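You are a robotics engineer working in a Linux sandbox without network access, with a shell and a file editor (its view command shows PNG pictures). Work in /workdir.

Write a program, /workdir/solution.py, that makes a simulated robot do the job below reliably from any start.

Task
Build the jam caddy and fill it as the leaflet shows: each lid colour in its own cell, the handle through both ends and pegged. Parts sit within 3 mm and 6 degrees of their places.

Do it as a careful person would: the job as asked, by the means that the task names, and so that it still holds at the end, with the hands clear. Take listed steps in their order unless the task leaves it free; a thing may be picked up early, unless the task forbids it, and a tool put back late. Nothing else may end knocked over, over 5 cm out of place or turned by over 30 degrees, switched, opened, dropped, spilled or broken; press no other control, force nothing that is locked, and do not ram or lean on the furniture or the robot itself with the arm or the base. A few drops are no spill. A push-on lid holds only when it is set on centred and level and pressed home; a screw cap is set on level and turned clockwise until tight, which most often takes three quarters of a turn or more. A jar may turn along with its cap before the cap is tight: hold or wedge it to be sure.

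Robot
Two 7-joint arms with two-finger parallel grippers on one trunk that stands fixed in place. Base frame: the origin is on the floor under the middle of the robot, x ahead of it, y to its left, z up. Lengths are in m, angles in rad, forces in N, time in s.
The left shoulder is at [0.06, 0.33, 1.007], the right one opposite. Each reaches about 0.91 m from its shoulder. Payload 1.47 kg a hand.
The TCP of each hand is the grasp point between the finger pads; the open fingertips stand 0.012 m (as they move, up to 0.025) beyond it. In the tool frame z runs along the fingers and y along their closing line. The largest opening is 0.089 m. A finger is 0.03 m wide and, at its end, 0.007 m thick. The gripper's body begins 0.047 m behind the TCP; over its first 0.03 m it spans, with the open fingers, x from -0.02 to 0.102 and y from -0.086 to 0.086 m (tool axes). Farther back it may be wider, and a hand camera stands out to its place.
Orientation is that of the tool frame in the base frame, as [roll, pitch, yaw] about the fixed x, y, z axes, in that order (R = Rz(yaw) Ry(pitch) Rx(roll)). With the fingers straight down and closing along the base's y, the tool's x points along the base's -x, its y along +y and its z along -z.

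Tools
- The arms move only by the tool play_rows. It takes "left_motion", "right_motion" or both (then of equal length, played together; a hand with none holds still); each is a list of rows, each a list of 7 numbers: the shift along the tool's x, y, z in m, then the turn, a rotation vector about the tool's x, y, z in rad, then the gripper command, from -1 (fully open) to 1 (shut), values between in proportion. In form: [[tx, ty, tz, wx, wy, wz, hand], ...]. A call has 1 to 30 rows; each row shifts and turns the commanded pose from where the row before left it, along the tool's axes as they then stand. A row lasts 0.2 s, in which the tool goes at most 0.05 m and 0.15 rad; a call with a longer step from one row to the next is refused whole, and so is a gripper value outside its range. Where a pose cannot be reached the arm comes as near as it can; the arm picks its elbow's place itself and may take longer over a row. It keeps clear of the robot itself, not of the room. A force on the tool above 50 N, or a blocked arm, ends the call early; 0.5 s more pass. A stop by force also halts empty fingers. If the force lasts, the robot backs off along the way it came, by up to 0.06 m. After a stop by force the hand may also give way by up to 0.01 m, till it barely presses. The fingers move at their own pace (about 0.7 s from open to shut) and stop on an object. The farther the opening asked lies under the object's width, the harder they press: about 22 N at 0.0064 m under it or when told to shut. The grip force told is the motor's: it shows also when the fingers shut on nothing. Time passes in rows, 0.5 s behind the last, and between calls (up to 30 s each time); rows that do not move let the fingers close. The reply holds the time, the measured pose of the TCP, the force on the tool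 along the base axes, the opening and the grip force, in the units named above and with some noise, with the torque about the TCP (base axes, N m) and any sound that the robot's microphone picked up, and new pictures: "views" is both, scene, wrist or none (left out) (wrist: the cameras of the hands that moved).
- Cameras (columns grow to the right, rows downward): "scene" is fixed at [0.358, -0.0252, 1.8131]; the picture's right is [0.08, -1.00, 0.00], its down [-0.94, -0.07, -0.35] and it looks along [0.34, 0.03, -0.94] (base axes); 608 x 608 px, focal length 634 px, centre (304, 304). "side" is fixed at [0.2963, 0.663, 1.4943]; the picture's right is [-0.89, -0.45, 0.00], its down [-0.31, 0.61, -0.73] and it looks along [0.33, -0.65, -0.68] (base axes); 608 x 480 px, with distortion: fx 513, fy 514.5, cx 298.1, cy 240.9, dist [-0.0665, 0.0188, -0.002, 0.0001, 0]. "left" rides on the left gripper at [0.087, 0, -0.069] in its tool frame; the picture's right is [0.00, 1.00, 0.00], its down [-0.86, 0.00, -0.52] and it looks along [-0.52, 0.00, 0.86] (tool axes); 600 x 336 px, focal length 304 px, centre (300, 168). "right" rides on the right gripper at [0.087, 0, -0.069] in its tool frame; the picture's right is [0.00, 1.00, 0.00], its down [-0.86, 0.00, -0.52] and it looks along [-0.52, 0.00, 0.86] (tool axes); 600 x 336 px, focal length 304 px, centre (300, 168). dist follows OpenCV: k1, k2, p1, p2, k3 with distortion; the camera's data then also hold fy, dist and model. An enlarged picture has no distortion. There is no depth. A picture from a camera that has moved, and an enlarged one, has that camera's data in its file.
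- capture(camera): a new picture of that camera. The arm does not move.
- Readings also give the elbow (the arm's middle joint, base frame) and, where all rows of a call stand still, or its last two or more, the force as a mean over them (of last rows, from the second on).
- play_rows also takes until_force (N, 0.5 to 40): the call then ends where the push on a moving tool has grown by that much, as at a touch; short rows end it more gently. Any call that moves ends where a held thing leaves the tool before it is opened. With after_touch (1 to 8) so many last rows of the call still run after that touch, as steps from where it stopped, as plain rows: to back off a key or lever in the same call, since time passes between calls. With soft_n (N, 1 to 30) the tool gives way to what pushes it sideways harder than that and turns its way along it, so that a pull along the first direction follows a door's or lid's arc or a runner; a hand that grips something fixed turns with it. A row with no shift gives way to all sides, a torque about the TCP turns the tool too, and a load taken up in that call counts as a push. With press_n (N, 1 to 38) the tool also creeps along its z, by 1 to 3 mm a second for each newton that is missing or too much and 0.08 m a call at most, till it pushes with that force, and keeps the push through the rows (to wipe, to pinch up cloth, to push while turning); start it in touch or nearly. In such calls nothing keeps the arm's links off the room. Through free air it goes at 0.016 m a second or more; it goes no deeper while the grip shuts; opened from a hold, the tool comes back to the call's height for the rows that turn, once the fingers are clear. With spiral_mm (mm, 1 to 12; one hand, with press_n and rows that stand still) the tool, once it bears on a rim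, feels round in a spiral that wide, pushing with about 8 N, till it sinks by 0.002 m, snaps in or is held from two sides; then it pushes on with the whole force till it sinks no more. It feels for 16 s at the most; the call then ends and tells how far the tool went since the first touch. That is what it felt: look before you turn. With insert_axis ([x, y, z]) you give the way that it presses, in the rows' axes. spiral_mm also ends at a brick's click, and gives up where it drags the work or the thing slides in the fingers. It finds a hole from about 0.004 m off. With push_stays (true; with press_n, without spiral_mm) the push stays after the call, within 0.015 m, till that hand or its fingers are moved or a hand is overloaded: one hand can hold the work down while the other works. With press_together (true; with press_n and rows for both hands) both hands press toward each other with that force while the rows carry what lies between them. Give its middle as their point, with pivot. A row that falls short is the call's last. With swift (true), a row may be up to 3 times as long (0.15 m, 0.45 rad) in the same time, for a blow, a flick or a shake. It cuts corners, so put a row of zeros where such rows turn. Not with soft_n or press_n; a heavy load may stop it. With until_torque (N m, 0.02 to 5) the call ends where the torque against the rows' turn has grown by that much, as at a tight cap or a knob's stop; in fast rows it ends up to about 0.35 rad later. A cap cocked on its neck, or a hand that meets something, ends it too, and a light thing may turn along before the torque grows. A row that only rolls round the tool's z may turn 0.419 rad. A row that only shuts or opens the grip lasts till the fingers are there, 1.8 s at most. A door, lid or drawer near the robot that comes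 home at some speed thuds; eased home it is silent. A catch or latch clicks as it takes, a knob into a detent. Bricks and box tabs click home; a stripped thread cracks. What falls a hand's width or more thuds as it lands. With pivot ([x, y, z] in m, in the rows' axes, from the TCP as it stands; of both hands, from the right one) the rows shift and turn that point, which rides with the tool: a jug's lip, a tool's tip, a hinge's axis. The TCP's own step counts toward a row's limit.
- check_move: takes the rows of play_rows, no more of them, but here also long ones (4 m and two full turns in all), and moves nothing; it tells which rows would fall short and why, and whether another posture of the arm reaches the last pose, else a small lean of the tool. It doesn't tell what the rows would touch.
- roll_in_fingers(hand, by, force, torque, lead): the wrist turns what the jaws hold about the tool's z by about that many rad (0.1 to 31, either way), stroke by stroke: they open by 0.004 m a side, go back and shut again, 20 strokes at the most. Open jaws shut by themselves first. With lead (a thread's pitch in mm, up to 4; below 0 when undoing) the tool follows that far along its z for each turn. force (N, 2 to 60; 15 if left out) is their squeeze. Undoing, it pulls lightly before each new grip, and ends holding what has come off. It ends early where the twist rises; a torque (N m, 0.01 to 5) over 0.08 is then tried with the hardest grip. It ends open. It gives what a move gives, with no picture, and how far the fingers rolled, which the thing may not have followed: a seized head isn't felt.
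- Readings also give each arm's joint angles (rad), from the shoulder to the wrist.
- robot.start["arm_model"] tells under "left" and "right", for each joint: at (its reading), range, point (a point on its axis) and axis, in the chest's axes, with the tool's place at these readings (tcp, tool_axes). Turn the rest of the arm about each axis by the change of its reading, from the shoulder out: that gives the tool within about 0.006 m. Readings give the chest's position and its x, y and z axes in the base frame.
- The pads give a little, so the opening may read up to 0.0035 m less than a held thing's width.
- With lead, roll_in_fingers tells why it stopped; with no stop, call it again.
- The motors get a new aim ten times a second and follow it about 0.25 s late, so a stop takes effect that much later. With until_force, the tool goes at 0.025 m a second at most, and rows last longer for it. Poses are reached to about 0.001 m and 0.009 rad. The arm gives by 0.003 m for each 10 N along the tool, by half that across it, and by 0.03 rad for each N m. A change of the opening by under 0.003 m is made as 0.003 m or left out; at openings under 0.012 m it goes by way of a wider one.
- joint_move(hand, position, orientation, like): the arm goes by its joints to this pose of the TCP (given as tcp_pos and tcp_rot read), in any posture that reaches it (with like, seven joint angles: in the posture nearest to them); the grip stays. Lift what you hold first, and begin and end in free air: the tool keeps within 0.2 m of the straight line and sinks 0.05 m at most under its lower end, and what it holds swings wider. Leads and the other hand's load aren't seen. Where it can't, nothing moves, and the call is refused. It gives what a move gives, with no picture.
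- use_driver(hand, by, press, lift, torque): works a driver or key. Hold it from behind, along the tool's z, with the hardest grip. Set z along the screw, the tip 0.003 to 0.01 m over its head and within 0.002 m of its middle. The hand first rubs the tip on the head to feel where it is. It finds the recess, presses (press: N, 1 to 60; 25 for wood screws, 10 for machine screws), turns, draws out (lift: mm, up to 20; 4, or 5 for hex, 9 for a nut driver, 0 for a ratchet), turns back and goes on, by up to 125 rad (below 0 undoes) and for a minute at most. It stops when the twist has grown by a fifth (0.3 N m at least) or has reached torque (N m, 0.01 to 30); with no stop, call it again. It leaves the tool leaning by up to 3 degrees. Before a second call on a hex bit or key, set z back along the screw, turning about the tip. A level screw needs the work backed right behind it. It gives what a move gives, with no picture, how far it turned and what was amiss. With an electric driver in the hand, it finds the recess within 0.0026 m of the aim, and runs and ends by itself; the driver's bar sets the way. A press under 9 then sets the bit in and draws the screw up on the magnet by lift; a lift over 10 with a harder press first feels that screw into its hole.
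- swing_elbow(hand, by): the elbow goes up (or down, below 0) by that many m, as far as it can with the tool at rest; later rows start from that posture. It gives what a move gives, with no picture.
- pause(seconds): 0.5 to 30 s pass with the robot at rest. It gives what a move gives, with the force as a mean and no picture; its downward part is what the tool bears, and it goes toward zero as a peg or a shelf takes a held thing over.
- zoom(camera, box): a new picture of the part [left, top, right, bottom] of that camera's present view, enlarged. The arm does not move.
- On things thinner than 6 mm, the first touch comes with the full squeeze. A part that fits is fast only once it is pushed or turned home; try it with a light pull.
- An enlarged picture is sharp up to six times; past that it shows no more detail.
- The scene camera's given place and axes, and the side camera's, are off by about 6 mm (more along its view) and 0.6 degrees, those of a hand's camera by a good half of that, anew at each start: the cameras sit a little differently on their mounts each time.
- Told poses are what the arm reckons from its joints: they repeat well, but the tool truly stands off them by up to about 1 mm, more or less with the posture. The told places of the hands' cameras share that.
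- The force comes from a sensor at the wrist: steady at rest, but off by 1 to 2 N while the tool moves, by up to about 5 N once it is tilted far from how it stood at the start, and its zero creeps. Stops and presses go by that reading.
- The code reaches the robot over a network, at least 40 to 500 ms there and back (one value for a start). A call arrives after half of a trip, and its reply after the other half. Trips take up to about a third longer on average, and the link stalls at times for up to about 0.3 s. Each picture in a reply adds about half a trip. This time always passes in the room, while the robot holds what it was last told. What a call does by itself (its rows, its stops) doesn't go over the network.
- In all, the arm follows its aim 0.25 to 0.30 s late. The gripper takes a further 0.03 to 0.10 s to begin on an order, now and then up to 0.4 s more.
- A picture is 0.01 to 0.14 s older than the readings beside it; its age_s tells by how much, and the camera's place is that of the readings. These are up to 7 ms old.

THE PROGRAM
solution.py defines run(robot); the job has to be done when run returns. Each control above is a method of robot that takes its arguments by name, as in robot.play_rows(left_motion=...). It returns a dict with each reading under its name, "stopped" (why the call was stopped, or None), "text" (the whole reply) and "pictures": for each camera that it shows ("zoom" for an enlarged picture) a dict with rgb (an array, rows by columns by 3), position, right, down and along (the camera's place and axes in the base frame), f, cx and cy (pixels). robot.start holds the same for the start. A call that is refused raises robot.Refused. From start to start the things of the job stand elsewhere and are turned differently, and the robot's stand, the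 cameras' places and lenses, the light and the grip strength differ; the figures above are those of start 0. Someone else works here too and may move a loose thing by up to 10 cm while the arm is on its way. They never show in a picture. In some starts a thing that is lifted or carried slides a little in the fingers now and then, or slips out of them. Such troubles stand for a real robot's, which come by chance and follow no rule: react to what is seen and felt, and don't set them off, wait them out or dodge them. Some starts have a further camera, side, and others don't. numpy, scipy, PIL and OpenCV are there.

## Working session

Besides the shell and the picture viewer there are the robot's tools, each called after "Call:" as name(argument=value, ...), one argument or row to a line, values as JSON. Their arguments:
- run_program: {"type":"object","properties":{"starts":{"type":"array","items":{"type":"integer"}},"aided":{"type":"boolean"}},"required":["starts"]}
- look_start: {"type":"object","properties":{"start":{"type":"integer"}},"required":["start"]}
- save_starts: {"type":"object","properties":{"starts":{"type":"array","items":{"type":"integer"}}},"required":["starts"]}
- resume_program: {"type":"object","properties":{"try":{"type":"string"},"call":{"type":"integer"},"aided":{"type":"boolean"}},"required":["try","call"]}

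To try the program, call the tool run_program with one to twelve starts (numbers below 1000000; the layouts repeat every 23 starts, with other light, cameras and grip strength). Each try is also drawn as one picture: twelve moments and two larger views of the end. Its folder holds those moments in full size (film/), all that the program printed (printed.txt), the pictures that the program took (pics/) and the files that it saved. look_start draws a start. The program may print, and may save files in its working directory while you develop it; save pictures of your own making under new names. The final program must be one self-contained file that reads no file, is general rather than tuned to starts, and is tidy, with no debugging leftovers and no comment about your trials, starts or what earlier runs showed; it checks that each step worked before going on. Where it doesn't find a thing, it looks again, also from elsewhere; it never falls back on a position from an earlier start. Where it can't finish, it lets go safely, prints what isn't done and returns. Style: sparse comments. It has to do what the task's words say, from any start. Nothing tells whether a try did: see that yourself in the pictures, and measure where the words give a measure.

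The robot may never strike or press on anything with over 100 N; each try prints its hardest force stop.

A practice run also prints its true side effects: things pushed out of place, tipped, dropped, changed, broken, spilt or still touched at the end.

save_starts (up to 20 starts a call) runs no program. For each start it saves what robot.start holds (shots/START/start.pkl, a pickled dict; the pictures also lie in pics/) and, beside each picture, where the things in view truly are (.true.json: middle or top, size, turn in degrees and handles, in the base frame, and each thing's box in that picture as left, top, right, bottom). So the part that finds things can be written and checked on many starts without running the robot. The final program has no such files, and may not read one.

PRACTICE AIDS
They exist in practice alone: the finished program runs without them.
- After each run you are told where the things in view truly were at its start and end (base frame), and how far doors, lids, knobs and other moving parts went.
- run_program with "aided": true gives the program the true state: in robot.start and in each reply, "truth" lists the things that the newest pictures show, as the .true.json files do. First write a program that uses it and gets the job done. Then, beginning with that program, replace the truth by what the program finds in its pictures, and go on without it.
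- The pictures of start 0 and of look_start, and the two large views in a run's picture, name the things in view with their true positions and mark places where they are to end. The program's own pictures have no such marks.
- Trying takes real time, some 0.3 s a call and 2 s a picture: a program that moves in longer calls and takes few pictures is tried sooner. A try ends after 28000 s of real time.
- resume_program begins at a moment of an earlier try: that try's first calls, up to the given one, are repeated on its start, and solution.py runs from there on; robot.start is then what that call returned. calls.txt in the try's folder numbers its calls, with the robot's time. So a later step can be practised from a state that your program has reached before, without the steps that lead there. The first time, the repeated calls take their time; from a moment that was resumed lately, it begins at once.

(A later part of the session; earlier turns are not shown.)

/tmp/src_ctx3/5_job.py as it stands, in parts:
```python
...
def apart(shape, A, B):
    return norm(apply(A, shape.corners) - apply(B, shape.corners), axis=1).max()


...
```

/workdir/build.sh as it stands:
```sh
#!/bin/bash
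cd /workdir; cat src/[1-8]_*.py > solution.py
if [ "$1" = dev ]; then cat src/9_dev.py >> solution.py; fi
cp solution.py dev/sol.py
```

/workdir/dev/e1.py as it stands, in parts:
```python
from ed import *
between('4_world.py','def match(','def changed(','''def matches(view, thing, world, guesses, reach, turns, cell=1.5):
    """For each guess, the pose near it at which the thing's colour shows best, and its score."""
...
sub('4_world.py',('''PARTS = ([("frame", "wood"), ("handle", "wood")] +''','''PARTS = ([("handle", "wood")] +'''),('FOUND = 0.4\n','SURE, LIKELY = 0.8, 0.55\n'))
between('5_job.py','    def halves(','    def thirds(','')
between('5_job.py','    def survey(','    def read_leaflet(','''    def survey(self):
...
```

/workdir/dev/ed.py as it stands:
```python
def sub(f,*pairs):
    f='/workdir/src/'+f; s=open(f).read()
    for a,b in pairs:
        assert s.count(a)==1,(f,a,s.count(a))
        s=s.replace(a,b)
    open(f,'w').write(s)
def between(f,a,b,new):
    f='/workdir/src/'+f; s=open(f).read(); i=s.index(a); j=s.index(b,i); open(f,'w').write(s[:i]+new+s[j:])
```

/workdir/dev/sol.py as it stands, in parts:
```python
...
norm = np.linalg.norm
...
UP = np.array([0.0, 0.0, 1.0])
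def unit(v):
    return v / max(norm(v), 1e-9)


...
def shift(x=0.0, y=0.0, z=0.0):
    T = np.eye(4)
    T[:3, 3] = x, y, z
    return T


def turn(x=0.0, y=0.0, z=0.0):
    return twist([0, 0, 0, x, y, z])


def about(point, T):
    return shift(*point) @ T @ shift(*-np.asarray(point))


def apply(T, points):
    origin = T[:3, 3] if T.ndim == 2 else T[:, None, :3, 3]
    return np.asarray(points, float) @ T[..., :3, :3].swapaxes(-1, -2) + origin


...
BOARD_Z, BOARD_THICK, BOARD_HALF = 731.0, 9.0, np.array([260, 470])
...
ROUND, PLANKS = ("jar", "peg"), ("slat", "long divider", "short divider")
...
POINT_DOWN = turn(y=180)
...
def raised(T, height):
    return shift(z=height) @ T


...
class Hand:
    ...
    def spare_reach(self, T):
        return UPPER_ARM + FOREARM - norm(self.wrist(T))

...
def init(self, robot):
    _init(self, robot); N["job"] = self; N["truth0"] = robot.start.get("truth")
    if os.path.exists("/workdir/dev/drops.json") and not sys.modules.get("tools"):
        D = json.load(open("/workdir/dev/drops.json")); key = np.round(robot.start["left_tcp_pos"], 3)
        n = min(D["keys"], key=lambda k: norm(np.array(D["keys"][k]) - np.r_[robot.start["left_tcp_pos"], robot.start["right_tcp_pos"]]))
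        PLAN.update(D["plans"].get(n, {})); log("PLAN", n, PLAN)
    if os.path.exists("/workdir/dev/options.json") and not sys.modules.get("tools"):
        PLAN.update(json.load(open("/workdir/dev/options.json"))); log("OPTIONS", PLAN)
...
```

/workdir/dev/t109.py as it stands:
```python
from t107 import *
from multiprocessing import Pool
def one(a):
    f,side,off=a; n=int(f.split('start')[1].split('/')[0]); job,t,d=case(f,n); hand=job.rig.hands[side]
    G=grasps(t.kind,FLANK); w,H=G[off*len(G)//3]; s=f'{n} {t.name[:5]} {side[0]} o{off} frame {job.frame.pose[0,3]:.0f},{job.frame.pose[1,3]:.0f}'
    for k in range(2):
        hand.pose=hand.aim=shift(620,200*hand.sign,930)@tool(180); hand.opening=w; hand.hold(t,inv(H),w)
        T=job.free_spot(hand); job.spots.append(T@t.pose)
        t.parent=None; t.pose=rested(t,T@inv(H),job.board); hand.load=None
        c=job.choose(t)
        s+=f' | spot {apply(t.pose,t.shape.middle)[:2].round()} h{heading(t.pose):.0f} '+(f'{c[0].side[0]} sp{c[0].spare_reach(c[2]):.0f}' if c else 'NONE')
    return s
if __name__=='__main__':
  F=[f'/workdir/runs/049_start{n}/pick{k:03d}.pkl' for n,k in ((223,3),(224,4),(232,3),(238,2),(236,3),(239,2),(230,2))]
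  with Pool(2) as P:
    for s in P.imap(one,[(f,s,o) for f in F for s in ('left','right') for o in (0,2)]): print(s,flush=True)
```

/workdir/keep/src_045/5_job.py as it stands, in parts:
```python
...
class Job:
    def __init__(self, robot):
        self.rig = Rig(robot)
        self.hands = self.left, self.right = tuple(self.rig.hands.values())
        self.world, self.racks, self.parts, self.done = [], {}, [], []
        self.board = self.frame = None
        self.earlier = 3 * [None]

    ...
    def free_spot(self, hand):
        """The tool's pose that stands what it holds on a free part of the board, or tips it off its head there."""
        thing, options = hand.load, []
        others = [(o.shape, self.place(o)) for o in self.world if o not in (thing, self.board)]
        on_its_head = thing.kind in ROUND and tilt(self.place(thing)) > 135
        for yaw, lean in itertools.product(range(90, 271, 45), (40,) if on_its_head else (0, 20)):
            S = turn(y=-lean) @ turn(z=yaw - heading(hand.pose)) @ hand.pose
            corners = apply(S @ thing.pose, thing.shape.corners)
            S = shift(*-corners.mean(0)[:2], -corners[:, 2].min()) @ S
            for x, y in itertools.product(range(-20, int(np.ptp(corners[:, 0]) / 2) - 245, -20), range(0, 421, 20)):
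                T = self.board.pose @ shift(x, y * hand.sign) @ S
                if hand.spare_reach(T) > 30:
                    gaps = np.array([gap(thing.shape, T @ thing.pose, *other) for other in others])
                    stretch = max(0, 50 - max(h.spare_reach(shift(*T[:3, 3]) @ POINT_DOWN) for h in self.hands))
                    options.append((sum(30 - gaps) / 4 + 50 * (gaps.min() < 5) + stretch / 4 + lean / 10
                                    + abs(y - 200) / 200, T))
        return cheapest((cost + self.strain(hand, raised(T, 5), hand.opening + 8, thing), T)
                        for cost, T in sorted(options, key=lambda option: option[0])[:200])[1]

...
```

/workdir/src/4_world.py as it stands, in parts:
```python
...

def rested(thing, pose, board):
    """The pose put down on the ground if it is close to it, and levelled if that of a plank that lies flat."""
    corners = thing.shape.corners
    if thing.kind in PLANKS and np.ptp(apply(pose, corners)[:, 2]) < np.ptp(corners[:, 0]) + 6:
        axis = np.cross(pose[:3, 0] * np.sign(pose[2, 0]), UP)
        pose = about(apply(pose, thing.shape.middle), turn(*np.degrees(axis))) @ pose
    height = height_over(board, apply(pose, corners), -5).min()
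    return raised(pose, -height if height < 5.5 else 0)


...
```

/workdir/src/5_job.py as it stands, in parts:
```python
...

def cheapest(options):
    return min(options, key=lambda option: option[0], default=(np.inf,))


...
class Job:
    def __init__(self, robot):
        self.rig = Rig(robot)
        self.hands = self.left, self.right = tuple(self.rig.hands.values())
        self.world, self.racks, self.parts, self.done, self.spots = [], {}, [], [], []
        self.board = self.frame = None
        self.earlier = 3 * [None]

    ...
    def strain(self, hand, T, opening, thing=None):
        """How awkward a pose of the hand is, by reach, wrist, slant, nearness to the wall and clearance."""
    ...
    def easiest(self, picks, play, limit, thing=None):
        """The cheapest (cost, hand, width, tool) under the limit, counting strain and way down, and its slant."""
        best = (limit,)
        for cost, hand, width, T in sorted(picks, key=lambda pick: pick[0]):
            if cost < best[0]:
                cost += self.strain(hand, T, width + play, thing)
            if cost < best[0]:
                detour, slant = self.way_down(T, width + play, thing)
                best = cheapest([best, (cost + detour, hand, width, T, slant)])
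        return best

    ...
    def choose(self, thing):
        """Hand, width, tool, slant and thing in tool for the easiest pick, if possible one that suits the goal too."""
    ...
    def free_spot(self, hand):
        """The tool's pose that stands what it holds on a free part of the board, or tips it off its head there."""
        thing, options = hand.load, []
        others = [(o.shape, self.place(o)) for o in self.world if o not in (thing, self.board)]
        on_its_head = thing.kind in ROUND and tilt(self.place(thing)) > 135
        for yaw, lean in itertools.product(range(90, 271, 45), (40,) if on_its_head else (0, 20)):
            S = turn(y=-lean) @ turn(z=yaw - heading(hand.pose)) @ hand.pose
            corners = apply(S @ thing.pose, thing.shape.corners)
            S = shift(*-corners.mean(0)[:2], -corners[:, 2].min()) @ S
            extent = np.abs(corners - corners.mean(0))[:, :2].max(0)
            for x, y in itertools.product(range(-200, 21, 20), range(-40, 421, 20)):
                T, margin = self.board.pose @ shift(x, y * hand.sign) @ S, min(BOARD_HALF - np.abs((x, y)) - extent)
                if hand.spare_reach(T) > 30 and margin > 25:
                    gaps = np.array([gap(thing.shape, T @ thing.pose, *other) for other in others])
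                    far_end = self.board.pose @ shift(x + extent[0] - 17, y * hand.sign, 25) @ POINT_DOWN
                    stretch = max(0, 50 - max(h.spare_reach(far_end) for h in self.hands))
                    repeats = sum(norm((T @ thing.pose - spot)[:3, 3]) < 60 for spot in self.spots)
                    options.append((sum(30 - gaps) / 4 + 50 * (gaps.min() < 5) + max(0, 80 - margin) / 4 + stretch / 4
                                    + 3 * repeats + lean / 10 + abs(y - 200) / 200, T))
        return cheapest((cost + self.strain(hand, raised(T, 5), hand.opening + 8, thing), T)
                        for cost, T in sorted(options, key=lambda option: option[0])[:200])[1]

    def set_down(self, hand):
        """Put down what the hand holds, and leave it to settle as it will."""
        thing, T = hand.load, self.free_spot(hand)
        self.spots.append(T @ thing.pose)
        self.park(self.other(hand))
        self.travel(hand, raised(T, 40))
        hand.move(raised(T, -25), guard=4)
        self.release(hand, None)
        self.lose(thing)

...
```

```bash
cd /workdir && cat > /tmp/e.py <<'EOF'
import sys; sys.path.insert(0,'/workdir/dev')
from ed import *
sub('5_job.py',
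('''                    far_end = self.board.pose @ shift(x + extent[0] - 17, y * hand.sign, 25) @ POINT_DOWN
                    stretch = max(0, 50 - max(h.spare_reach(far_end) for h in self.hands))
''','''                    stretch = max(0, 50 - max(h.spare_reach(shift(*T[:3, 3]) @ POINT_DOWN) for h in self.hands))
'''),
('''                    repeats = sum(norm((T @ thing.pose - spot)[:3, 3]) < 60 for spot in self.spots)
''',''),
('''                                    + 3 * repeats + lean''','''                                    + lean'''),
('''        self.spots.append(T @ thing.pose)
''',''),
('''self.done, self.spots = [], {}, [], [], []''','''self.done = [], {}, [], []'''),
('''        return cheapest((cost + self.strain(hand, raised(T, 5), hand.opening + 8, thing), T)
                        for cost, T in sorted(options, key=lambda option: option[0])[:200])[1]
''','''        options = [(cost + self.strain(hand, raised(T, 5), hand.opening + 8, thing), T)
                   for cost, T in sorted(options, key=lambda option: option[0])[:200]]
        return cheapest(options)[1] if thing.kind not in PLANKS else self.handiest(thing, options)

    def handiest(self, plank, options):
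        """The cheapest (cost, tool) that leaves the held plank, fallen flat, where it can be taken well."""
        held, tried = plank.pose, []
        for cost, T in sorted(options, key=lambda option: option[0]):
            plank.pose = levelled(plank.shape, T @ held)
            if len(tried) < 12 and all(apart(plank.shape, plank.pose, pose) > 30 for pose in tried):
                tried.append(plank.pose)
                plank.pose = raised(plank.pose, BOARD_Z - apply(plank.pose, plank.shape.corners)[:, 2].min())
                if cost < cheapest(options)[0] + 12 and self.choose(plank):
                    break
        else:
            _, T = cheapest(options)
        plank.pose = held
        return T
'''))
sub('4_world.py',
('''def rested(thing, pose, board):''','''def levelled(shape, pose):
    """A plank's pose, turned the shortest way to lie flat."""
    axis = np.cross(pose[:3, 0] * np.copysign(1, pose[2, 0]), UP)
    return about(apply(pose, shape.middle), turn(*unit(axis) * np.degrees(np.arcsin(min(1, norm(axis)))))) @ pose


def rested(thing, pose, board):'''),
('''        axis = np.cross(pose[:3, 0] * np.sign(pose[2, 0]), UP)
        pose = about(apply(pose, thing.shape.middle), turn(*np.degrees(axis))) @ pose
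''','''        pose = levelled(thing.shape, pose)
'''))
EOF
python3 /tmp/e.py && ./build.sh dev && cd dev && sed -i 's/for k in range(2):/for k in range(1):/; s/; job.spots.append(T@t.pose)/; s+=f" {time.time()-t0:.0f}s"/; s/        T=job.free_spot/        t0=time.time(); T=job.free_spot/' t109.py && time python3 t109.py
```

```text
223 long  l o0 frame 608,54 6s | spot [784. 180.] h91 l sp96
223 long  l o2 frame 608,54 6s | spot [749. 115.] h1 l sp115
223 long  r o0 frame 608,54 5s | spot [745. -42.] h136 r sp85
223 long  r o2 frame 608,54 4s | spot [708. -81.] h91 r sp52
224 long  l o0 frame 595,-63 4s | spot [773. -62.] h89 l sp70
224 long  l o2 frame 595,-63 4s | spot [729. -45.] h179 NONE
224 long  r o0 frame 595,-63 5s | spot [ 791. -182.] h89 r sp45
224 long  r o2 frame 595,-63 5s | spot [ 691. -201.] h89 r sp59
232 long  l o0 frame 587,51 6s | spot [773. 167.] h91 l sp103
232 long  l o2 frame 587,51 8s | spot [698. 101.] h1 l sp79
232 long  r o0 frame 587,51 5s | spot [734. -35.] h136 r sp146
232 long  r o2 frame 587,51 5s | spot [698. -75.] h91 r sp17
238 slat l o0 frame 613,-68 4s | spot [801.  39.] h86 l sp70
238 slat l o2 frame 613,-68 4s | spot [682. 347.] h86 l sp35
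238 slat r o0 frame 613,-68 5s | spot [ 768. -160.] h131 r sp56
238 slat r o2 frame 613,-68 4s | spot [ 704. -215.] h86 r sp50
236 short l o0 frame 624,16 6s | spot [759. 156.] h91 l sp69
236 short l o2 frame 624,16 5s | spot [656. 415.] h91 l sp85
236 short r o0 frame 624,16 6s | spot [ 744. -104.] h136 r sp77
236 short r o2 frame 624,16 4s | spot [ 723. -125.] h91 r sp31
239 short l o0 frame 621,-64 5s | spot [680. 331.] h87 l sp67
239 short l o2 frame 621,-64 5s | spot [680. 331.] h87 l sp67
239 short r o0 frame 621,-64 7s | spot [ 738. -191.] h132 r sp65
239 short r o2 frame 621,-64 4s | spot [ 715. -211.] h87 r sp59
230 slat l o0 frame 630,7 4s | spot [808. 120.] h89 l sp91
230 slat l o2 frame 630,7 5s | spot [671. 421.] h89 l sp40
230 slat r o0 frame 630,7 5s | spot [ 766. -100.] h134 r sp82
230 slat r o2 frame 630,7 4s | spot [ 766. -140.] h89 r sp17
real	1m38.434s
user	3m9.240s
sys	0m0.175s
```

```bash
cd /workdir && cat > /tmp/e.py <<'EOF'
import sys; sys.path.insert(0,'/workdir/dev')
from ed import *
between('5_job.py','''        options = [(cost + self.strain(hand, raised(T, 5), hand.opening + 8, thing), T)''','    def set_down(self',
'''        options = sorted(options, key=price)[:200]
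        options = sorted(((cost + self.strain(hand, raised(T, 5), hand.opening + 8, thing), T) for cost, T in options),
                         key=price)
        tried = []
        for T in (T for cost, T in options if thing.kind in PLANKS and cost < options[0][0] + 12):
            if len(tried) < 12 and all(apart(thing.shape, T @ thing.pose, pose) > 30 for pose in tried):
                if self.handy(thing, T):
                    return T
                tried.append(T @ thing.pose)
        return options[0][1]

    def handy(self, plank, T):
        """Whether the held plank can be taken well again if it is let go at T and falls flat."""
        held, flat = plank.pose, levelled(plank.shape, T @ plank.pose)
        plank.pose = raised(flat, BOARD_Z - apply(flat, plank.shape.corners)[:, 2].min())
        choice, plank.pose = self.choose(plank), held
        return choice is not None

''')
sub('5_job.py',
('''def cheapest(options):
    return min(options, key=lambda option: option[0], default=(np.inf,))
''','''def price(option):
    return option[0]


def cheapest(options):
    return min(options, key=price, default=(np.inf,))
'''),
('sorted(picks, key=lambda pick: pick[0])','sorted(picks, key=price)'))
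EOF
python3 /tmp/e.py && ./build.sh dev && awk 'length>120' src/[1-8]*.py | head; cd dev && python3 - <<'EOF'
from t109 import *
print(one(('/workdir/runs/049_start223/pick003.pkl','right',2)))
print(one(('/workdir/runs/049_start238/pick002.pkl','left',0)))
EOF
cd /workdir && python3 dev/mkdrops.py '223:0@2,2@14,3@5/5-13' '224:1@3,2@6,4@7/5-13' '232:2@3,4@2,3@11/5-13' '239:0@11,3@1,4@14/5-13' '240:0@10,2@7,3@9/5-13' '241:2@12,3@7,4@11/5-13' '242:0@13,2@2,3@14/5-13' '244:5@6,6@9,8@12,9@4/0-4,7,10-13' '245:5@10,7@5,10@8,11@6/0-4,6,8,9,12,13' '246:11@9,12@4,13@7/0-10' '230:11@4,12@8,13@3/0-10' '231:11@12,12@6,13@10/0-10'
```

```text
223 long  r o2 frame 608,54 4s | spot [708. -81.] h91 r sp52
238 slat l o0 frame 613,-68 4s | spot [801.  39.] h86 l sp70
72 72
```

Call:
run_program(
  starts=[223,224,232,239,240,241,242,244,245,246,230,231],
  aided=true,
)

```text
start 223: the program ran to its end; ended at 821 s after 419 calls; force stops 0; side effects: none; picture: runs/050_start223/film.png
truly, at the start (base frame, m): caddy frame middle [0.726, 0.056, 0.795], turned -89.0 degrees; side slat middle [0.571, 0.353, 0.748], turned -89.0 degrees; side slat middle [0.626, 0.354, 0.748], turned -89.0 degrees; long divider middle [0.684, 0.355, 0.748], turned -89.0 degrees; short divider middle [0.742, 0.426, 0.748], turned -89.0 degrees; short divider middle [0.744, 0.281, 0.748], turned -89.0 degrees; strawberry jam jar middle [0.671, -0.24, 0.76], turned -114.0 degrees; apricot jam jar middle [0.587, -0.327, 0.76], turned -97.0 degrees; plum jam jar middle [0.67, -0.155, 0.76], turned -80.0 degrees; gooseberry jam jar middle [0.586, -0.242, 0.76], turned -113.0 degrees; blueberry jam jar middle [0.672, -0.325, 0.76], turned -96.0 degrees; lemon jam jar middle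 [0.585, -0.157, 0.76], turned -79.0 degrees; handle bar middle [0.751, -0.234, 0.749], turned -89.0 degrees; peg middle [0.578, 0.213, 0.752], turned -89.0 degrees; peg middle [0.648, 0.214, 0.752], turned -89.0 degrees
truly, at the end (base frame, m): caddy frame middle [0.607, 0.053, 0.795], turned -90.0 degrees; side slat middle [0.666, 0.053, 0.756], turned -90.0 degrees; side slat middle [0.547, 0.053, 0.756], turned -90.0 degrees; long divider middle [0.606, 0.054, 0.756], turned -90.0 degrees; short divider middle [0.606, 0.025, 0.756], turned -180.0 degrees; short divider middle [0.606, 0.081, 0.756], turned 0.0 degrees; strawberry jam jar middle [0.671, -0.24, 0.76], turned -114.0 degrees; apricot jam jar middle [0.587, -0.327, 0.76], turned -97.0 degrees; plum jam jar middle [0.67, -0.155, 0.76], turned -80.0 degrees; gooseberry jam jar middle [0.586, -0.242, 0.76], turned -113.0 degrees; blueberry jam jar middle [0.672, -0.325, 0.76], turned -96.0 degrees; lemon jam jar middle [0.585, -0.157, 0.76], turned -79.0 degrees; handle bar middle [0.751, -0.234, 0.749], turned -89.0 degrees; peg middle [0.578, 0.213, 0.752], turned -89.0 degrees; peg middle [0.648, 0.214, 0.752], turned -89.0 degrees; cream work board middle [0.786, 0.057, 0.738], turned -89.0 degrees
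Trying again: the slat has slipped from the fingers.
Trying again: the long divider has slipped from the fingers.
Trying again: the short divider has slipped from the fingers.
The caddy is built and filled.

start 224: the program ran to its end; ended at 744 s after 387 calls; force stops 0; side effects: none; picture: runs/050_start224/film.png
truly, at the start (base frame, m): caddy frame middle [0.713, -0.066, 0.795], turned -91.0 degrees; side slat middle [0.567, 0.237, 0.748], turned -91.0 degrees; side slat middle [0.622, 0.236, 0.748], turned -91.0 degrees; long divider middle [0.68, 0.235, 0.748], turned -91.0 degrees; short divider middle [0.74, 0.304, 0.748], turned -91.0 degrees; short divider middle [0.738, 0.159, 0.748], turned -91.0 degrees; strawberry jam jar middle [0.648, -0.36, 0.76], turned -116.0 degrees; apricot jam jar middle [0.562, -0.443, 0.76], turned -99.0 degrees; plum jam jar middle [0.649, -0.275, 0.76], turned -82.0 degrees; gooseberry jam jar middle [0.563, -0.358, 0.76], turned -115.0 degrees; blueberry jam jar middle [0.647, -0.445, 0.76], turned -98.0 degrees; lemon jam jar middle [0.564, -0.273, 0.76], turned -81.0 degrees; handle bar middle [0.728, -0.356, 0.749], turned -91.0 degrees; peg middle [0.57, 0.097, 0.752], turned -91.0 degrees; peg middle [0.64, 0.095, 0.752], turned -91.0 degrees
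truly, at the end (base frame, m): caddy frame middle [0.593, -0.063, 0.795], turned -90.0 degrees; side slat middle [0.652, -0.063, 0.756], turned -90.0 degrees; side slat middle [0.534, -0.063, 0.756], turned -90.0 degrees; long divider middle [0.593, -0.063, 0.756], turned -90.0 degrees; short divider middle [0.594, -0.036, 0.756], turned 180.0 degrees; short divider middle [0.593, -0.09, 0.756], turned 0.0 degrees; strawberry jam jar middle [0.648, -0.36, 0.76], turned -116.0 degrees; apricot jam jar middle [0.562, -0.443, 0.76], turned -99.0 degrees; plum jam jar middle [0.649, -0.275, 0.76], turned -82.0 degrees; gooseberry jam jar middle [0.563, -0.358, 0.76], turned -115.0 degrees; blueberry jam jar middle [0.647, -0.445, 0.76], turned -98.0 degrees; lemon jam jar middle [0.564, -0.273, 0.76], turned -81.0 degrees; handle bar middle [0.728, -0.356, 0.749], turned -91.0 degrees; peg middle [0.57, 0.097, 0.752], turned -91.0 degrees; peg middle [0.64, 0.095, 0.752], turned -91.0 degrees; cream work board middle [0.773, -0.067, 0.738], turned -91.0 degrees
Trying again: the slat has slipped from the fingers.
Trying again: the long divider has slipped from the fingers.
Trying again: the short divider has slipped from the fingers.
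The caddy is built and filled.

start 232: the program ran to its end; ended at 1515 s after 691 calls; force stops 0; side effects: none; picture: runs/050_start232/film.png
truly, at the start (base frame, m): caddy frame middle [0.716, 0.061, 0.795], turned -89.0 degrees; side slat middle [0.559, 0.357, 0.748], turned -89.0 degrees; side slat middle [0.614, 0.359, 0.748], turned -89.0 degrees; long divider middle [0.672, 0.36, 0.748], turned -89.0 degrees; short divider middle [0.73, 0.431, 0.748], turned -89.0 degrees; short divider middle [0.733, 0.286, 0.748], turned -89.0 degrees; strawberry jam jar middle [0.662, -0.236, 0.76], turned -114.0 degrees; apricot jam jar middle [0.579, -0.322, 0.76], turned -97.0 degrees; plum jam jar middle [0.66, -0.151, 0.76], turned -80.0 degrees; gooseberry jam jar middle [0.577, -0.237, 0.76], turned -113.0 degrees; blueberry jam jar middle [0.664, -0.321, 0.76], turned -96.0 degrees; lemon jam jar middle [0.575, -0.152, 0.76], turned -79.0 degrees; handle bar middle [0.742, -0.229, 0.749], turned -89.0 degrees; peg middle [0.567, 0.218, 0.752], turned -89.0 degrees; peg middle [0.637, 0.219, 0.752], turned -89.0 degrees; cream work board middle [0.776, 0.062, 0.738], turned -89.0 degrees
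truly, at the end (base frame, m): caddy frame middle [0.589, 0.051, 0.795], turned -90.0 degrees; side slat middle [0.648, 0.051, 0.756], turned -90.0 degrees; side slat middle [0.53, 0.05, 0.756], turned -90.0 degrees; long divider middle [0.589, 0.051, 0.756], turned -90.0 degrees; short divider middle [0.589, 0.024, 0.756], turned 0.0 degrees; short divider middle [0.589, 0.079, 0.756], turned 0.0 degrees; strawberry jam jar middle [0.661, -0.236, 0.76], turned -114.0 degrees; apricot jam jar middle [0.578, -0.323, 0.76], turned -97.0 degrees; plum jam jar middle [0.659, -0.151, 0.76], turned -80.0 degrees; gooseberry jam jar middle [0.576, -0.238, 0.76], turned -113.0 degrees; blueberry jam jar middle [0.663, -0.321, 0.76], turned -96.0 degrees; lemon jam jar middle [0.574, -0.153, 0.76], turned -79.0 degrees; handle bar middle [0.741, -0.229, 0.749], turned -89.0 degrees; peg middle [0.565, 0.217, 0.752], turned -89.0 degrees; peg middle [0.635, 0.219, 0.752], turned -89.0 degrees; cream work board middle [0.774, 0.062, 0.738], turned -89.0 degrees
Trying again: the long divider has slipped from the fingers.
Trying again: the short divider has slipped from the fingers.
Trying again: the short divider has slipped from the fingers.
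The caddy is built and filled.

start 239: the program ran to its end; ended at 1005 s after 540 calls; force stops 0; side effects: none; picture: runs/050_start239/film.png
truly, at the start (base frame, m): caddy frame middle [0.743, -0.07, 0.795], turned -93.0 degrees; side slat middle [0.607, 0.236, 0.748], turned -93.0 degrees; side slat middle [0.662, 0.234, 0.748], turned -93.0 degrees; long divider middle [0.72, 0.231, 0.748], turned -93.0 degrees; short divider middle [0.782, 0.299, 0.748], turned -93.0 degrees; short divider middle [0.776, 0.154, 0.748], turned -93.0 degrees; strawberry jam jar middle [0.67, -0.362, 0.76], turned -118.0 degrees; apricot jam jar middle [0.582, -0.443, 0.76], turned -101.0 degrees; plum jam jar middle [0.674, -0.277, 0.76], turned -84.0 degrees; gooseberry jam jar middle [0.585, -0.358, 0.76], turned -117.0 degrees; blueberry jam jar middle [0.667, -0.447, 0.76], turned -100.0 degrees; lemon jam jar middle [0.589, -0.273, 0.76], turned -83.0 degrees; handle bar middle [0.75, -0.361, 0.749], turned -93.0 degrees; peg middle [0.606, 0.096, 0.752], turned -93.0 degrees; peg middle [0.676, 0.093, 0.752], turned -93.0 degrees
truly, at the end (base frame, m): caddy frame middle [0.622, -0.065, 0.795], turned -90.0 degrees; side slat middle [0.681, -0.065, 0.756], turned -90.0 degrees; side slat middle [0.563, -0.065, 0.756], turned -90.0 degrees; long divider middle [0.622, -0.065, 0.756], turned -91.0 degrees; short divider middle [0.622, -0.037, 0.756], turned -1.0 degrees; short divider middle [0.621, -0.093, 0.756], turned -1.0 degrees; strawberry jam jar middle [0.67, -0.362, 0.76], turned -118.0 degrees; apricot jam jar middle [0.582, -0.443, 0.76], turned -101.0 degrees; plum jam jar middle [0.674, -0.277, 0.76], turned -84.0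 degrees; gooseberry jam jar middle [0.585, -0.358, 0.76], turned -117.0 degrees; blueberry jam jar middle [0.667, -0.447, 0.76], turned -100.0 degrees; lemon jam jar middle [0.589, -0.273, 0.76], turned -83.0 degrees; handle bar middle [0.75, -0.361, 0.749], turned -93.0 degrees; peg middle [0.606, 0.096, 0.752], turned -93.0 degrees; peg middle [0.675, 0.093, 0.752], turned -58.0 degrees; cream work board middle [0.803, -0.073, 0.738], turned -93.0 degrees
Trying again: the slat has slipped from the fingers.
Trying again: the short divider has slipped from the fingers.
Trying again: the short divider has slipped from the fingers.
The caddy is built and filled.

start 240: the program ran to its end; ended at 1537 s after 774 calls; force stops 0; side effects: none; picture: runs/050_start240/film.png
truly, at the start (base frame, m): caddy frame middle [0.731, -0.041, 0.795], turned -88.0 degrees; side slat middle [0.571, 0.254, 0.748], turned -88.0 degrees; side slat middle [0.626, 0.256, 0.748], turned -88.0 degrees; long divider middle [0.684, 0.258, 0.748], turned -88.0 degrees; short divider middle [0.74, 0.33, 0.748], turned -88.0 degrees; short divider middle [0.745, 0.185, 0.748], turned -88.0 degrees; strawberry jam jar middle [0.681, -0.338, 0.76], turned -113.0 degrees; apricot jam jar middle [0.599, -0.426, 0.76], turned -96.0 degrees; plum jam jar middle [0.678, -0.253, 0.76], turned -79.0 degrees; gooseberry jam jar middle [0.596, -0.341, 0.76], turned -112.0 degrees; blueberry jam jar middle [0.684, -0.423, 0.76], turned -95.0 degrees; lemon jam jar middle [0.593, -0.256, 0.76], turned -78.0 degrees; handle bar middle [0.761, -0.33, 0.749], turned -88.0 degrees; peg middle [0.581, 0.114, 0.752], turned -88.0 degrees; peg middle [0.651, 0.116, 0.752],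 turned -88.0 degrees
truly, at the end (base frame, m): caddy frame middle [0.627, -0.047, 0.795], turned -90.0 degrees; side slat middle [0.686, -0.047, 0.756], turned -90.0 degrees; side slat middle [0.568, -0.047, 0.756], turned -90.0 degrees; long divider middle [0.627, -0.047, 0.756], turned 90.0 degrees; short divider middle [0.711, 0.247, 0.748], turned -89.0 degrees; short divider middle [0.628, -0.019, 0.756], turned 0.0 degrees; strawberry jam jar middle [0.683, -0.339, 0.76], turned -114.0 degrees; apricot jam jar middle [0.6, -0.426, 0.76], turned -97.0 degrees; plum jam jar middle [0.682, -0.254, 0.76], turned -80.0 degrees; gooseberry jam jar middle [0.598, -0.341, 0.76], turned -113.0 degrees; blueberry jam jar middle [0.685, -0.424, 0.76], turned -96.0 degrees; lemon jam jar middle [0.597, -0.256, 0.76], turned -79.0 degrees; handle bar middle [0.763, -0.332, 0.749], turned -89.0 degrees; peg middle [0.589, 0.114, 0.752], turned -89.0 degrees; peg middle [0.659, 0.116, 0.752], turned -89.0 degrees; cream work board middle [0.797, -0.041, 0.738], turned -89.0 degrees
Trying again: the slat has slipped from the fingers.
Trying again: the slat has slipped from the fingers.
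Trying again: the long divider has slipped from the fingers.
Trying again: the short divider has slipped from the fingers.
Trying again: the fingers do not get hold of the short divider.
Trying again: the fingers do not get hold of the short divider.
GAVEUP short divider the fingers do not get hold of the short divider
The caddy is built and filled.

start 241: the program ran to its end; ended at 798 s after 455 calls; force stops 0; side effects: none; picture: runs/050_start241/film.png
truly, at the start (base frame, m): caddy frame middle [0.721, -0.025, 0.795], turned -92.0 degrees; side slat middle [0.583, 0.28, 0.748], turned -92.0 degrees; side slat middle [0.638, 0.278, 0.748], turned -92.0 degrees; long divider middle [0.696, 0.276, 0.748], turned -92.0 degrees; short divider middle [0.758, 0.344, 0.748], turned -92.0 degrees; short divider middle [0.752, 0.199, 0.748], turned -92.0 degrees; strawberry jam jar middle [0.65, -0.318, 0.76], turned -117.0 degrees; apricot jam jar middle [0.561, -0.399, 0.76], turned -100.0 degrees; plum jam jar middle [0.653, -0.233, 0.76], turned -83.0 degrees; gooseberry jam jar middle [0.565, -0.314, 0.76], turned -116.0 degrees; blueberry jam jar middle [0.646, -0.403, 0.76], turned -99.0 degrees; lemon jam jar middle [0.568, -0.229, 0.76], turned -82.0 degrees; handle bar middle [0.73, -0.316, 0.749], turned -92.0 degrees; peg middle [0.582, 0.14, 0.752], turned -92.0 degrees; peg middle [0.652, 0.138, 0.752], turned -92.0 degrees
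truly, at the end (base frame, m): caddy frame middle [0.601, -0.019, 0.795], turned -91.0 degrees; side slat middle [0.66, -0.02, 0.756], turned -91.0 degrees; side slat middle [0.542, -0.019, 0.756], turned -91.0 degrees; long divider middle [0.601, -0.019, 0.756], turned 89.0 degrees; short divider middle [0.601, 0.009, 0.756], turned -1.0 degrees; short divider middle [0.601, -0.047, 0.756], turned -1.0 degrees; strawberry jam jar middle [0.65, -0.318, 0.76], turned -117.0 degrees; apricot jam jar middle [0.561, -0.399, 0.76], turned -100.0 degrees; plum jam jar middle [0.653, -0.233, 0.76], turned -83.0 degrees; gooseberry jam jar middle [0.565, -0.314, 0.76], turned -116.0 degrees; blueberry jam jar middle [0.646, -0.403, 0.76], turned -99.0 degrees; lemon jam jar middle [0.568, -0.229, 0.76], turned -82.0 degrees; handle bar middle [0.73, -0.316, 0.749], turned -92.0 degrees; peg middle [0.582, 0.14, 0.752], turned -90.0 degrees; peg middle [0.652, 0.138, 0.752], turned -115.0 degrees; cream work board middle [0.781, -0.028, 0.738], turned -92.0 degrees
Trying again: the long divider has slipped from the fingers.
Trying again: the short divider has slipped from the fingers.
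Trying again: the short divider has slipped from the fingers.
The caddy is built and filled.

start 242: the program ran to its end; ended at 1128 s after 596 calls; force stops 0; side effects: none; picture: runs/050_start242/film.png
truly, at the start (base frame, m): caddy frame middle [0.734, -0.024, 0.795], turned -91.0 degrees; side slat middle [0.591, 0.279, 0.748], turned -91.0 degrees; side slat middle [0.646, 0.278, 0.748], turned -91.0 degrees; long divider middle [0.704, 0.277, 0.748], turned -91.0 degrees; short divider middle [0.764, 0.345, 0.748], turned -91.0 degrees; short divider middle [0.761, 0.2, 0.748], turned -91.0 degrees; strawberry jam jar middle [0.668, -0.318, 0.76], turned -116.0 degrees; apricot jam jar middle [0.581, -0.401, 0.76], turned -99.0 degrees; plum jam jar middle [0.67, -0.233, 0.76], turned -82.0 degrees; gooseberry jam jar middle [0.583, -0.316, 0.76], turned -115.0 degrees; blueberry jam jar middle [0.666, -0.403, 0.76], turned -98.0 degrees; lemon jam jar middle [0.585, -0.231, 0.76], turned -81.0 degrees; handle bar middle [0.748, -0.314, 0.749], turned -91.0 degrees; peg middle [0.593, 0.139, 0.752], turned -91.0 degrees; peg middle [0.663, 0.138, 0.752], turned -91.0 degrees
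truly, at the end (base frame, m): caddy frame middle [0.616, -0.026, 0.795], turned -90.0 degrees; side slat middle [0.674, -0.026, 0.756], turned 90.0 degrees; side slat middle [0.557, -0.027, 0.756], turned -90.0 degrees; long divider middle [0.616, -0.027, 0.756], turned -90.0 degrees; short divider middle [0.616, 0.001, 0.756], turned 180.0 degrees; short divider middle [0.615, -0.055, 0.756], turned 180.0 degrees; strawberry jam jar middle [0.668, -0.318, 0.76], turned -116.0 degrees; apricot jam jar middle [0.581, -0.401, 0.76], turned -99.0 degrees; plum jam jar middle [0.67, -0.233, 0.76], turned -82.0 degrees; gooseberry jam jar middle [0.583, -0.316, 0.76], turned -115.0 degrees; blueberry jam jar middle [0.666, -0.403, 0.76], turned -98.0 degrees; lemon jam jar middle [0.585, -0.231, 0.76], turned -81.0 degrees; handle bar middle [0.748, -0.314, 0.749], turned -91.0 degrees; peg middle [0.593, 0.139, 0.752], turned -91.0 degrees; peg middle [0.663, 0.138, 0.752], turned -91.0 degrees; cream work board middle [0.794, -0.025, 0.738], turned -91.0 degrees
Trying again: the slat has slipped from the fingers.
Trying again: the long divider has slipped from the fingers.
Trying again: the short divider has slipped from the fingers.
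Trying again: the short divider is not to be found.
Trying again: the short divider is not to be found.
The caddy is built and filled.

start 244: the program ran to its end; ended at 1366 s after 626 calls; force stops 0; side effects: jc blueberry was dropped, not set down; jc lemon was dropped, not set down; jc plum was dropped, not set down; picture: runs/050_start244/film.png
truly, at the start (base frame, m): caddy frame middle [0.738, -0.065, 0.795], turned -87.0 degrees; side slat middle [0.572, 0.226, 0.748], turned -87.0 degrees; side slat middle [0.627, 0.229, 0.748], turned -87.0 degrees; long divider middle [0.685, 0.233, 0.748], turned -87.0 degrees; short divider middle [0.74, 0.306, 0.748], turned -87.0 degrees; short divider middle [0.748, 0.161, 0.748], turned -87.0 degrees; strawberry jam jar middle [0.695, -0.363, 0.76], turned -112.0 degrees; apricot jam jar middle [0.614, -0.452, 0.76], turned -95.0 degrees; plum jam jar middle [0.69, -0.278, 0.76], turned -78.0 degrees; gooseberry jam jar middle [0.61, -0.367, 0.76], turned -111.0 degrees; blueberry jam jar middle [0.699, -0.448, 0.76], turned -94.0 degrees; lemon jam jar middle [0.605, -0.283, 0.76], turned -77.0 degrees; handle bar middle [0.774, -0.353, 0.749], turned -87.0 degrees; peg middle [0.585, 0.087, 0.752], turned -87.0 degrees; peg middle [0.654, 0.091, 0.752], turned -87.0 degrees
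truly, at the end (base frame, m): caddy frame middle [0.612, -0.075, 0.795], turned -90.0 degrees; side slat middle [0.572, 0.226, 0.748], turned -87.0 degrees; side slat middle [0.627, 0.229, 0.748], turned -87.0 degrees; long divider middle [0.685, 0.233, 0.748], turned -87.0 degrees; short divider middle [0.74, 0.306, 0.748], turned -87.0 degrees; short divider middle [0.748, 0.161, 0.748], turned -87.0 degrees; strawberry jam jar middle [0.691, -0.36, 0.76], turned -111.0 degrees; apricot jam jar middle [0.581, -0.073, 0.768], turned -164.0 degrees; plum jam jar middle [0.582, -0.131, 0.768], turned -80.0 degrees; gooseberry jam jar middle [0.609, -0.367, 0.76], turned -111.0 degrees; blueberry jam jar middle [0.643, -0.075, 0.768], turned 170.0 degrees; lemon jam jar middle [0.643, -0.13, 0.768], turned 155.0 degrees; handle bar middle [0.792, -0.354, 0.746], turned -72.0 degrees; peg middle [0.585, 0.087, 0.752], turned -87.0 degrees; peg middle [0.654, 0.091, 0.752], turned -87.0 degrees; cream work board middle [0.798, -0.062, 0.738], turned -87.0 degrees
Trying again: the purple jar has slipped from the fingers.
Trying again: the purple jar has slipped from the fingers.
Trying again: the orange jar has slipped from the fingers.
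Trying again: the yellow jar has slipped from the fingers.
Trying again: the blue jar has slipped from the fingers.
The caddy is built and filled.

start 245: the program ran to its end; ended at 1078 s after 538 calls; force stops 0; side effects: none; picture: runs/050_start245/film.png
truly, at the start (base frame, m): caddy frame middle [0.734, 0.021, 0.795], turned -91.0 degrees; side slat middle [0.589, 0.323, 0.748], turned -91.0 degrees; side slat middle [0.644, 0.323, 0.748], turned -91.0 degrees; long divider middle [0.702, 0.322, 0.748], turned -91.0 degrees; short divider middle [0.762, 0.391, 0.748], turned -91.0 degrees; short divider middle [0.759, 0.246, 0.748], turned -91.0 degrees; strawberry jam jar middle [0.669, -0.273, 0.76], turned -116.0 degrees; apricot jam jar middle [0.582, -0.357, 0.76], turned -99.0 degrees; plum jam jar middle [0.67, -0.188, 0.76], turned -82.0 degrees; gooseberry jam jar middle [0.584, -0.272, 0.76], turned -115.0 degrees; blueberry jam jar middle [0.667, -0.358, 0.76], turned -98.0 degrees; lemon jam jar middle [0.585, -0.187, 0.76], turned -81.0 degrees; handle bar middle [0.749, -0.269, 0.749], turned -91.0 degrees; peg middle [0.591, 0.183, 0.752], turned -91.0 degrees; peg middle [0.661, 0.182, 0.752], turned -91.0 degrees
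truly, at the end (base frame, m): caddy frame middle [0.614, 0.03, 0.795], turned -90.0 degrees; side slat middle [0.589, 0.323, 0.748], turned -91.0 degrees; side slat middle [0.644, 0.323, 0.748], turned -91.0 degrees; long divider middle [0.702, 0.322, 0.748], turned -91.0 degrees; short divider middle [0.762, 0.391, 0.748], turned -91.0 degrees; short divider middle [0.759, 0.246, 0.748], turned -91.0 degrees; strawberry jam jar middle [0.583, 0.086, 0.768], turned 10.0 degrees; apricot jam jar middle [0.582, -0.357, 0.76], turned -99.0 degrees; plum jam jar middle [0.583, -0.026, 0.768], turned -164.0 degrees; gooseberry jam jar middle [0.645, 0.086, 0.768], turned -132.0 degrees; blueberry jam jar middle [0.667, -0.358, 0.76], turned -98.0 degrees; lemon jam jar middle [0.585, -0.187, 0.76], turned -81.0 degrees; handle bar middle [0.847, -0.258, 0.739], turned -79.0 degrees; peg middle [0.591, 0.183, 0.752], turned -91.0 degrees; peg middle [0.661, 0.182, 0.752], turned -91.0 degrees; cream work board middle [0.794, 0.02, 0.738], turned -91.0 degrees
Trying again: the purple jar has slipped from the fingers.
Trying again: the red jar has slipped from the fingers.
Trying again: the green jar has slipped from the fingers.
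Trying again: the handle has slipped from the fingers.
Trying again: there is no way to take the handle.
Trying again: there is no way to take the handle.
GAVEUP handle there is no way to take the handle
The caddy is built and filled.

start 246: the program ran to its end; ended at 705 s after 377 calls; force stops 0; side effects: none; picture: runs/050_start246/film.png
truly, at the start (base frame, m): caddy frame middle [0.726, 0.056, 0.795], turned -89.0 degrees; side slat middle [0.571, 0.353, 0.748], turned -89.0 degrees; side slat middle [0.626, 0.354, 0.748], turned -89.0 degrees; long divider middle [0.684, 0.355, 0.748], turned -89.0 degrees; short divider middle [0.742, 0.426, 0.748], turned -89.0 degrees; short divider middle [0.744, 0.281, 0.748], turned -89.0 degrees; strawberry jam jar middle [0.671, -0.24, 0.76], turned -114.0 degrees; apricot jam jar middle [0.587, -0.327, 0.76], turned -97.0 degrees; plum jam jar middle [0.67, -0.155, 0.76], turned -80.0 degrees; gooseberry jam jar middle [0.586, -0.242, 0.76], turned -113.0 degrees; blueberry jam jar middle [0.672, -0.325, 0.76], turned -96.0 degrees; lemon jam jar middle [0.585, -0.157, 0.76], turned -79.0 degrees; handle bar middle [0.751, -0.234, 0.749], turned -89.0 degrees; peg middle [0.578, 0.213, 0.752], turned -89.0 degrees; peg middle [0.648, 0.214, 0.752], turned -89.0 degrees; scrap tin middle [0.715, 0.71, 0.734], turned -90.0 degrees
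truly, at the end (base frame, m): caddy frame middle [0.607, 0.057, 0.795], turned -89.0 degrees; side slat middle [0.571, 0.353, 0.748], turned -89.0 degrees; side slat middle [0.626, 0.355, 0.748], turned -89.0 degrees; long divider middle [0.684, 0.355, 0.748], turned -89.0 degrees; short divider middle [0.742, 0.426, 0.748], turned -89.0 degrees; short divider middle [0.744, 0.281, 0.748], turned -89.0 degrees; strawberry jam jar middle [0.671, -0.24, 0.76], turned -114.0 degrees; apricot jam jar middle [0.587, -0.327, 0.76], turned -97.0 degrees; plum jam jar middle [0.67, -0.155, 0.76], turned -80.0 degrees; gooseberry jam jar middle [0.586, -0.242, 0.76], turned -113.0 degrees; blueberry jam jar middle [0.672, -0.325, 0.76], turned -96.0 degrees; lemon jam jar middle [0.585, -0.157, 0.76], turned -79.0 degrees; handle bar middle [0.607, 0.057, 0.838], turned 91.0 degrees; peg middle [0.605, 0.158, 0.844], turned -38.0 degrees; peg middle [0.609, -0.045, 0.844], turned -4.0 degrees; cream work board middle [0.786, 0.057, 0.738], turned -89.0 degrees
Trying again: the handle has slipped from the fingers.
Trying again: the peg has slipped from the fingers.
Trying again: the peg has slipped from the fingers.
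The caddy is built and filled.

start 230: the program ran to its end; ended at 1175 s after 545 calls; force stops 0; side effects: none; picture: runs/050_start230/film.png
truly, at the start (base frame, m): caddy frame middle [0.746, 0.0, 0.795], turned -91.0 degrees; side slat middle [0.599, 0.302, 0.748], turned -91.0 degrees; side slat middle [0.654, 0.301, 0.748], turned -91.0 degrees; long divider middle [0.712, 0.301, 0.748], turned -91.0 degrees; short divider middle [0.772, 0.37, 0.748], turned -91.0 degrees; short divider middle [0.771, 0.225, 0.748], turned -91.0 degrees; strawberry jam jar middle [0.683, -0.294, 0.76], turned -116.0 degrees; apricot jam jar middle [0.597, -0.378, 0.76], turned -99.0 degrees; plum jam jar middle [0.684, -0.209, 0.76], turned -82.0 degrees; gooseberry jam jar middle [0.598, -0.293, 0.76], turned -115.0 degrees; blueberry jam jar middle [0.682, -0.379, 0.76], turned -98.0 degrees; lemon jam jar middle [0.599, -0.208, 0.76], turned -81.0 degrees; handle bar middle [0.763, -0.29, 0.749], turned -91.0 degrees; peg middle [0.603, 0.162, 0.752], turned -91.0 degrees; peg middle [0.673, 0.161, 0.752], turned -91.0 degrees
truly, at the end (base frame, m): caddy frame middle [0.631, 0.011, 0.795], turned -89.0 degrees; side slat middle [0.599, 0.302, 0.748], turned -91.0 degrees; side slat middle [0.654, 0.301, 0.748], turned -91.0 degrees; long divider middle [0.712, 0.301, 0.748], turned -91.0 degrees; short divider middle [0.772, 0.37, 0.748], turned -91.0 degrees; short divider middle [0.771, 0.225, 0.748], turned -91.0 degrees; strawberry jam jar middle [0.683, -0.294, 0.76], turned -116.0 degrees; apricot jam jar middle [0.597, -0.378, 0.76], turned -99.0 degrees; plum jam jar middle [0.684, -0.209, 0.76], turned -82.0 degrees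; gooseberry jam jar middle [0.598, -0.293, 0.76], turned -115.0 degrees; blueberry jam jar middle [0.682, -0.379, 0.76], turned -98.0 degrees; lemon jam jar middle [0.599, -0.208, 0.76], turned -81.0 degrees; handle bar middle [0.631, 0.01, 0.838], turned -89.0 degrees; peg middle [0.63, 0.112, 0.844], turned 115.0 degrees; peg middle [0.632, -0.092, 0.844], turned -116.0 degrees; cream work board middle [0.806, 0.0, 0.738], turned -91.0 degrees
Trying again: the handle has slipped from the fingers.
Trying again: the peg has slipped from the fingers.
Trying again: the peg has slipped from the fingers.
The caddy is built and filled.

start 231: the program ran to its end; ended at 1210 s after 688 calls; force stops 0; side effects: none; picture: runs/050_start231/film.png
truly, at the start (base frame, m): caddy frame middle [0.743, 0.02, 0.795], turned -87.0 degrees; side slat middle [0.576, 0.311, 0.748], turned -87.0 degrees; side slat middle [0.631, 0.314, 0.748], turned -87.0 degrees; long divider middle [0.689, 0.317, 0.748], turned -87.0 degrees; short divider middle [0.744, 0.39, 0.748], turned -87.0 degrees; short divider middle [0.752, 0.245, 0.748], turned -87.0 degrees; strawberry jam jar middle [0.7, -0.278, 0.76], turned -112.0 degrees; apricot jam jar middle [0.62, -0.368, 0.76], turned -95.0 degrees; plum jam jar middle [0.695, -0.193, 0.76], turned -78.0 degrees; gooseberry jam jar middle [0.615, -0.283, 0.76], turned -111.0 degrees; blueberry jam jar middle [0.705, -0.363, 0.76], turned -94.0 degrees; lemon jam jar middle [0.61, -0.198, 0.76], turned -77.0 degrees; handle bar middle [0.779, -0.269, 0.749], turned -87.0 degrees; peg middle [0.589, 0.171, 0.752], turned -87.0 degrees; peg middle [0.659, 0.175, 0.752], turned -87.0 degrees
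truly, at the end (base frame, m): caddy frame middle [0.613, 0.017, 0.795], turned -89.0 degrees; side slat middle [0.576, 0.31, 0.748], turned -87.0 degrees; side slat middle [0.631, 0.314, 0.748], turned -87.0 degrees; long divider middle [0.689, 0.317, 0.748], turned -87.0 degrees; short divider middle [0.744, 0.39, 0.748], turned -87.0 degrees; short divider middle [0.752, 0.245, 0.748], turned -87.0 degrees; strawberry jam jar middle [0.7, -0.278, 0.76], turned -112.0 degrees; apricot jam jar middle [0.62, -0.368, 0.76], turned -95.0 degrees; plum jam jar middle [0.695, -0.194, 0.76], turned -78.0 degrees; gooseberry jam jar middle [0.615, -0.283, 0.76], turned -111.0 degrees; blueberry jam jar middle [0.705, -0.363, 0.76], turned -94.0 degrees; lemon jam jar middle [0.61, -0.198, 0.76], turned -77.0 degrees; handle bar middle [0.613, 0.016, 0.838], turned 91.0 degrees; peg middle [0.612, 0.118, 0.844], turned -45.0 degrees; peg middle [0.644, 0.035, 0.746], turned -180.0 degrees; cream work board middle [0.803, 0.023, 0.738], turned -87.0 degrees
Trying again: the handle has slipped from the fingers.
Trying again: the peg has slipped from the fingers.
Trying again: the peg has slipped from the fingers.
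Trying again: the peg is not to be found.
Trying again: the peg is not to be found.
GAVEUP peg the peg is not to be found
Trying again: the peg is not to be found.
Trying again: the peg is not to be found.
Trying again: the peg is not to be found.
GAVEUP peg the peg is not to be found
The caddy is built and filled.
```

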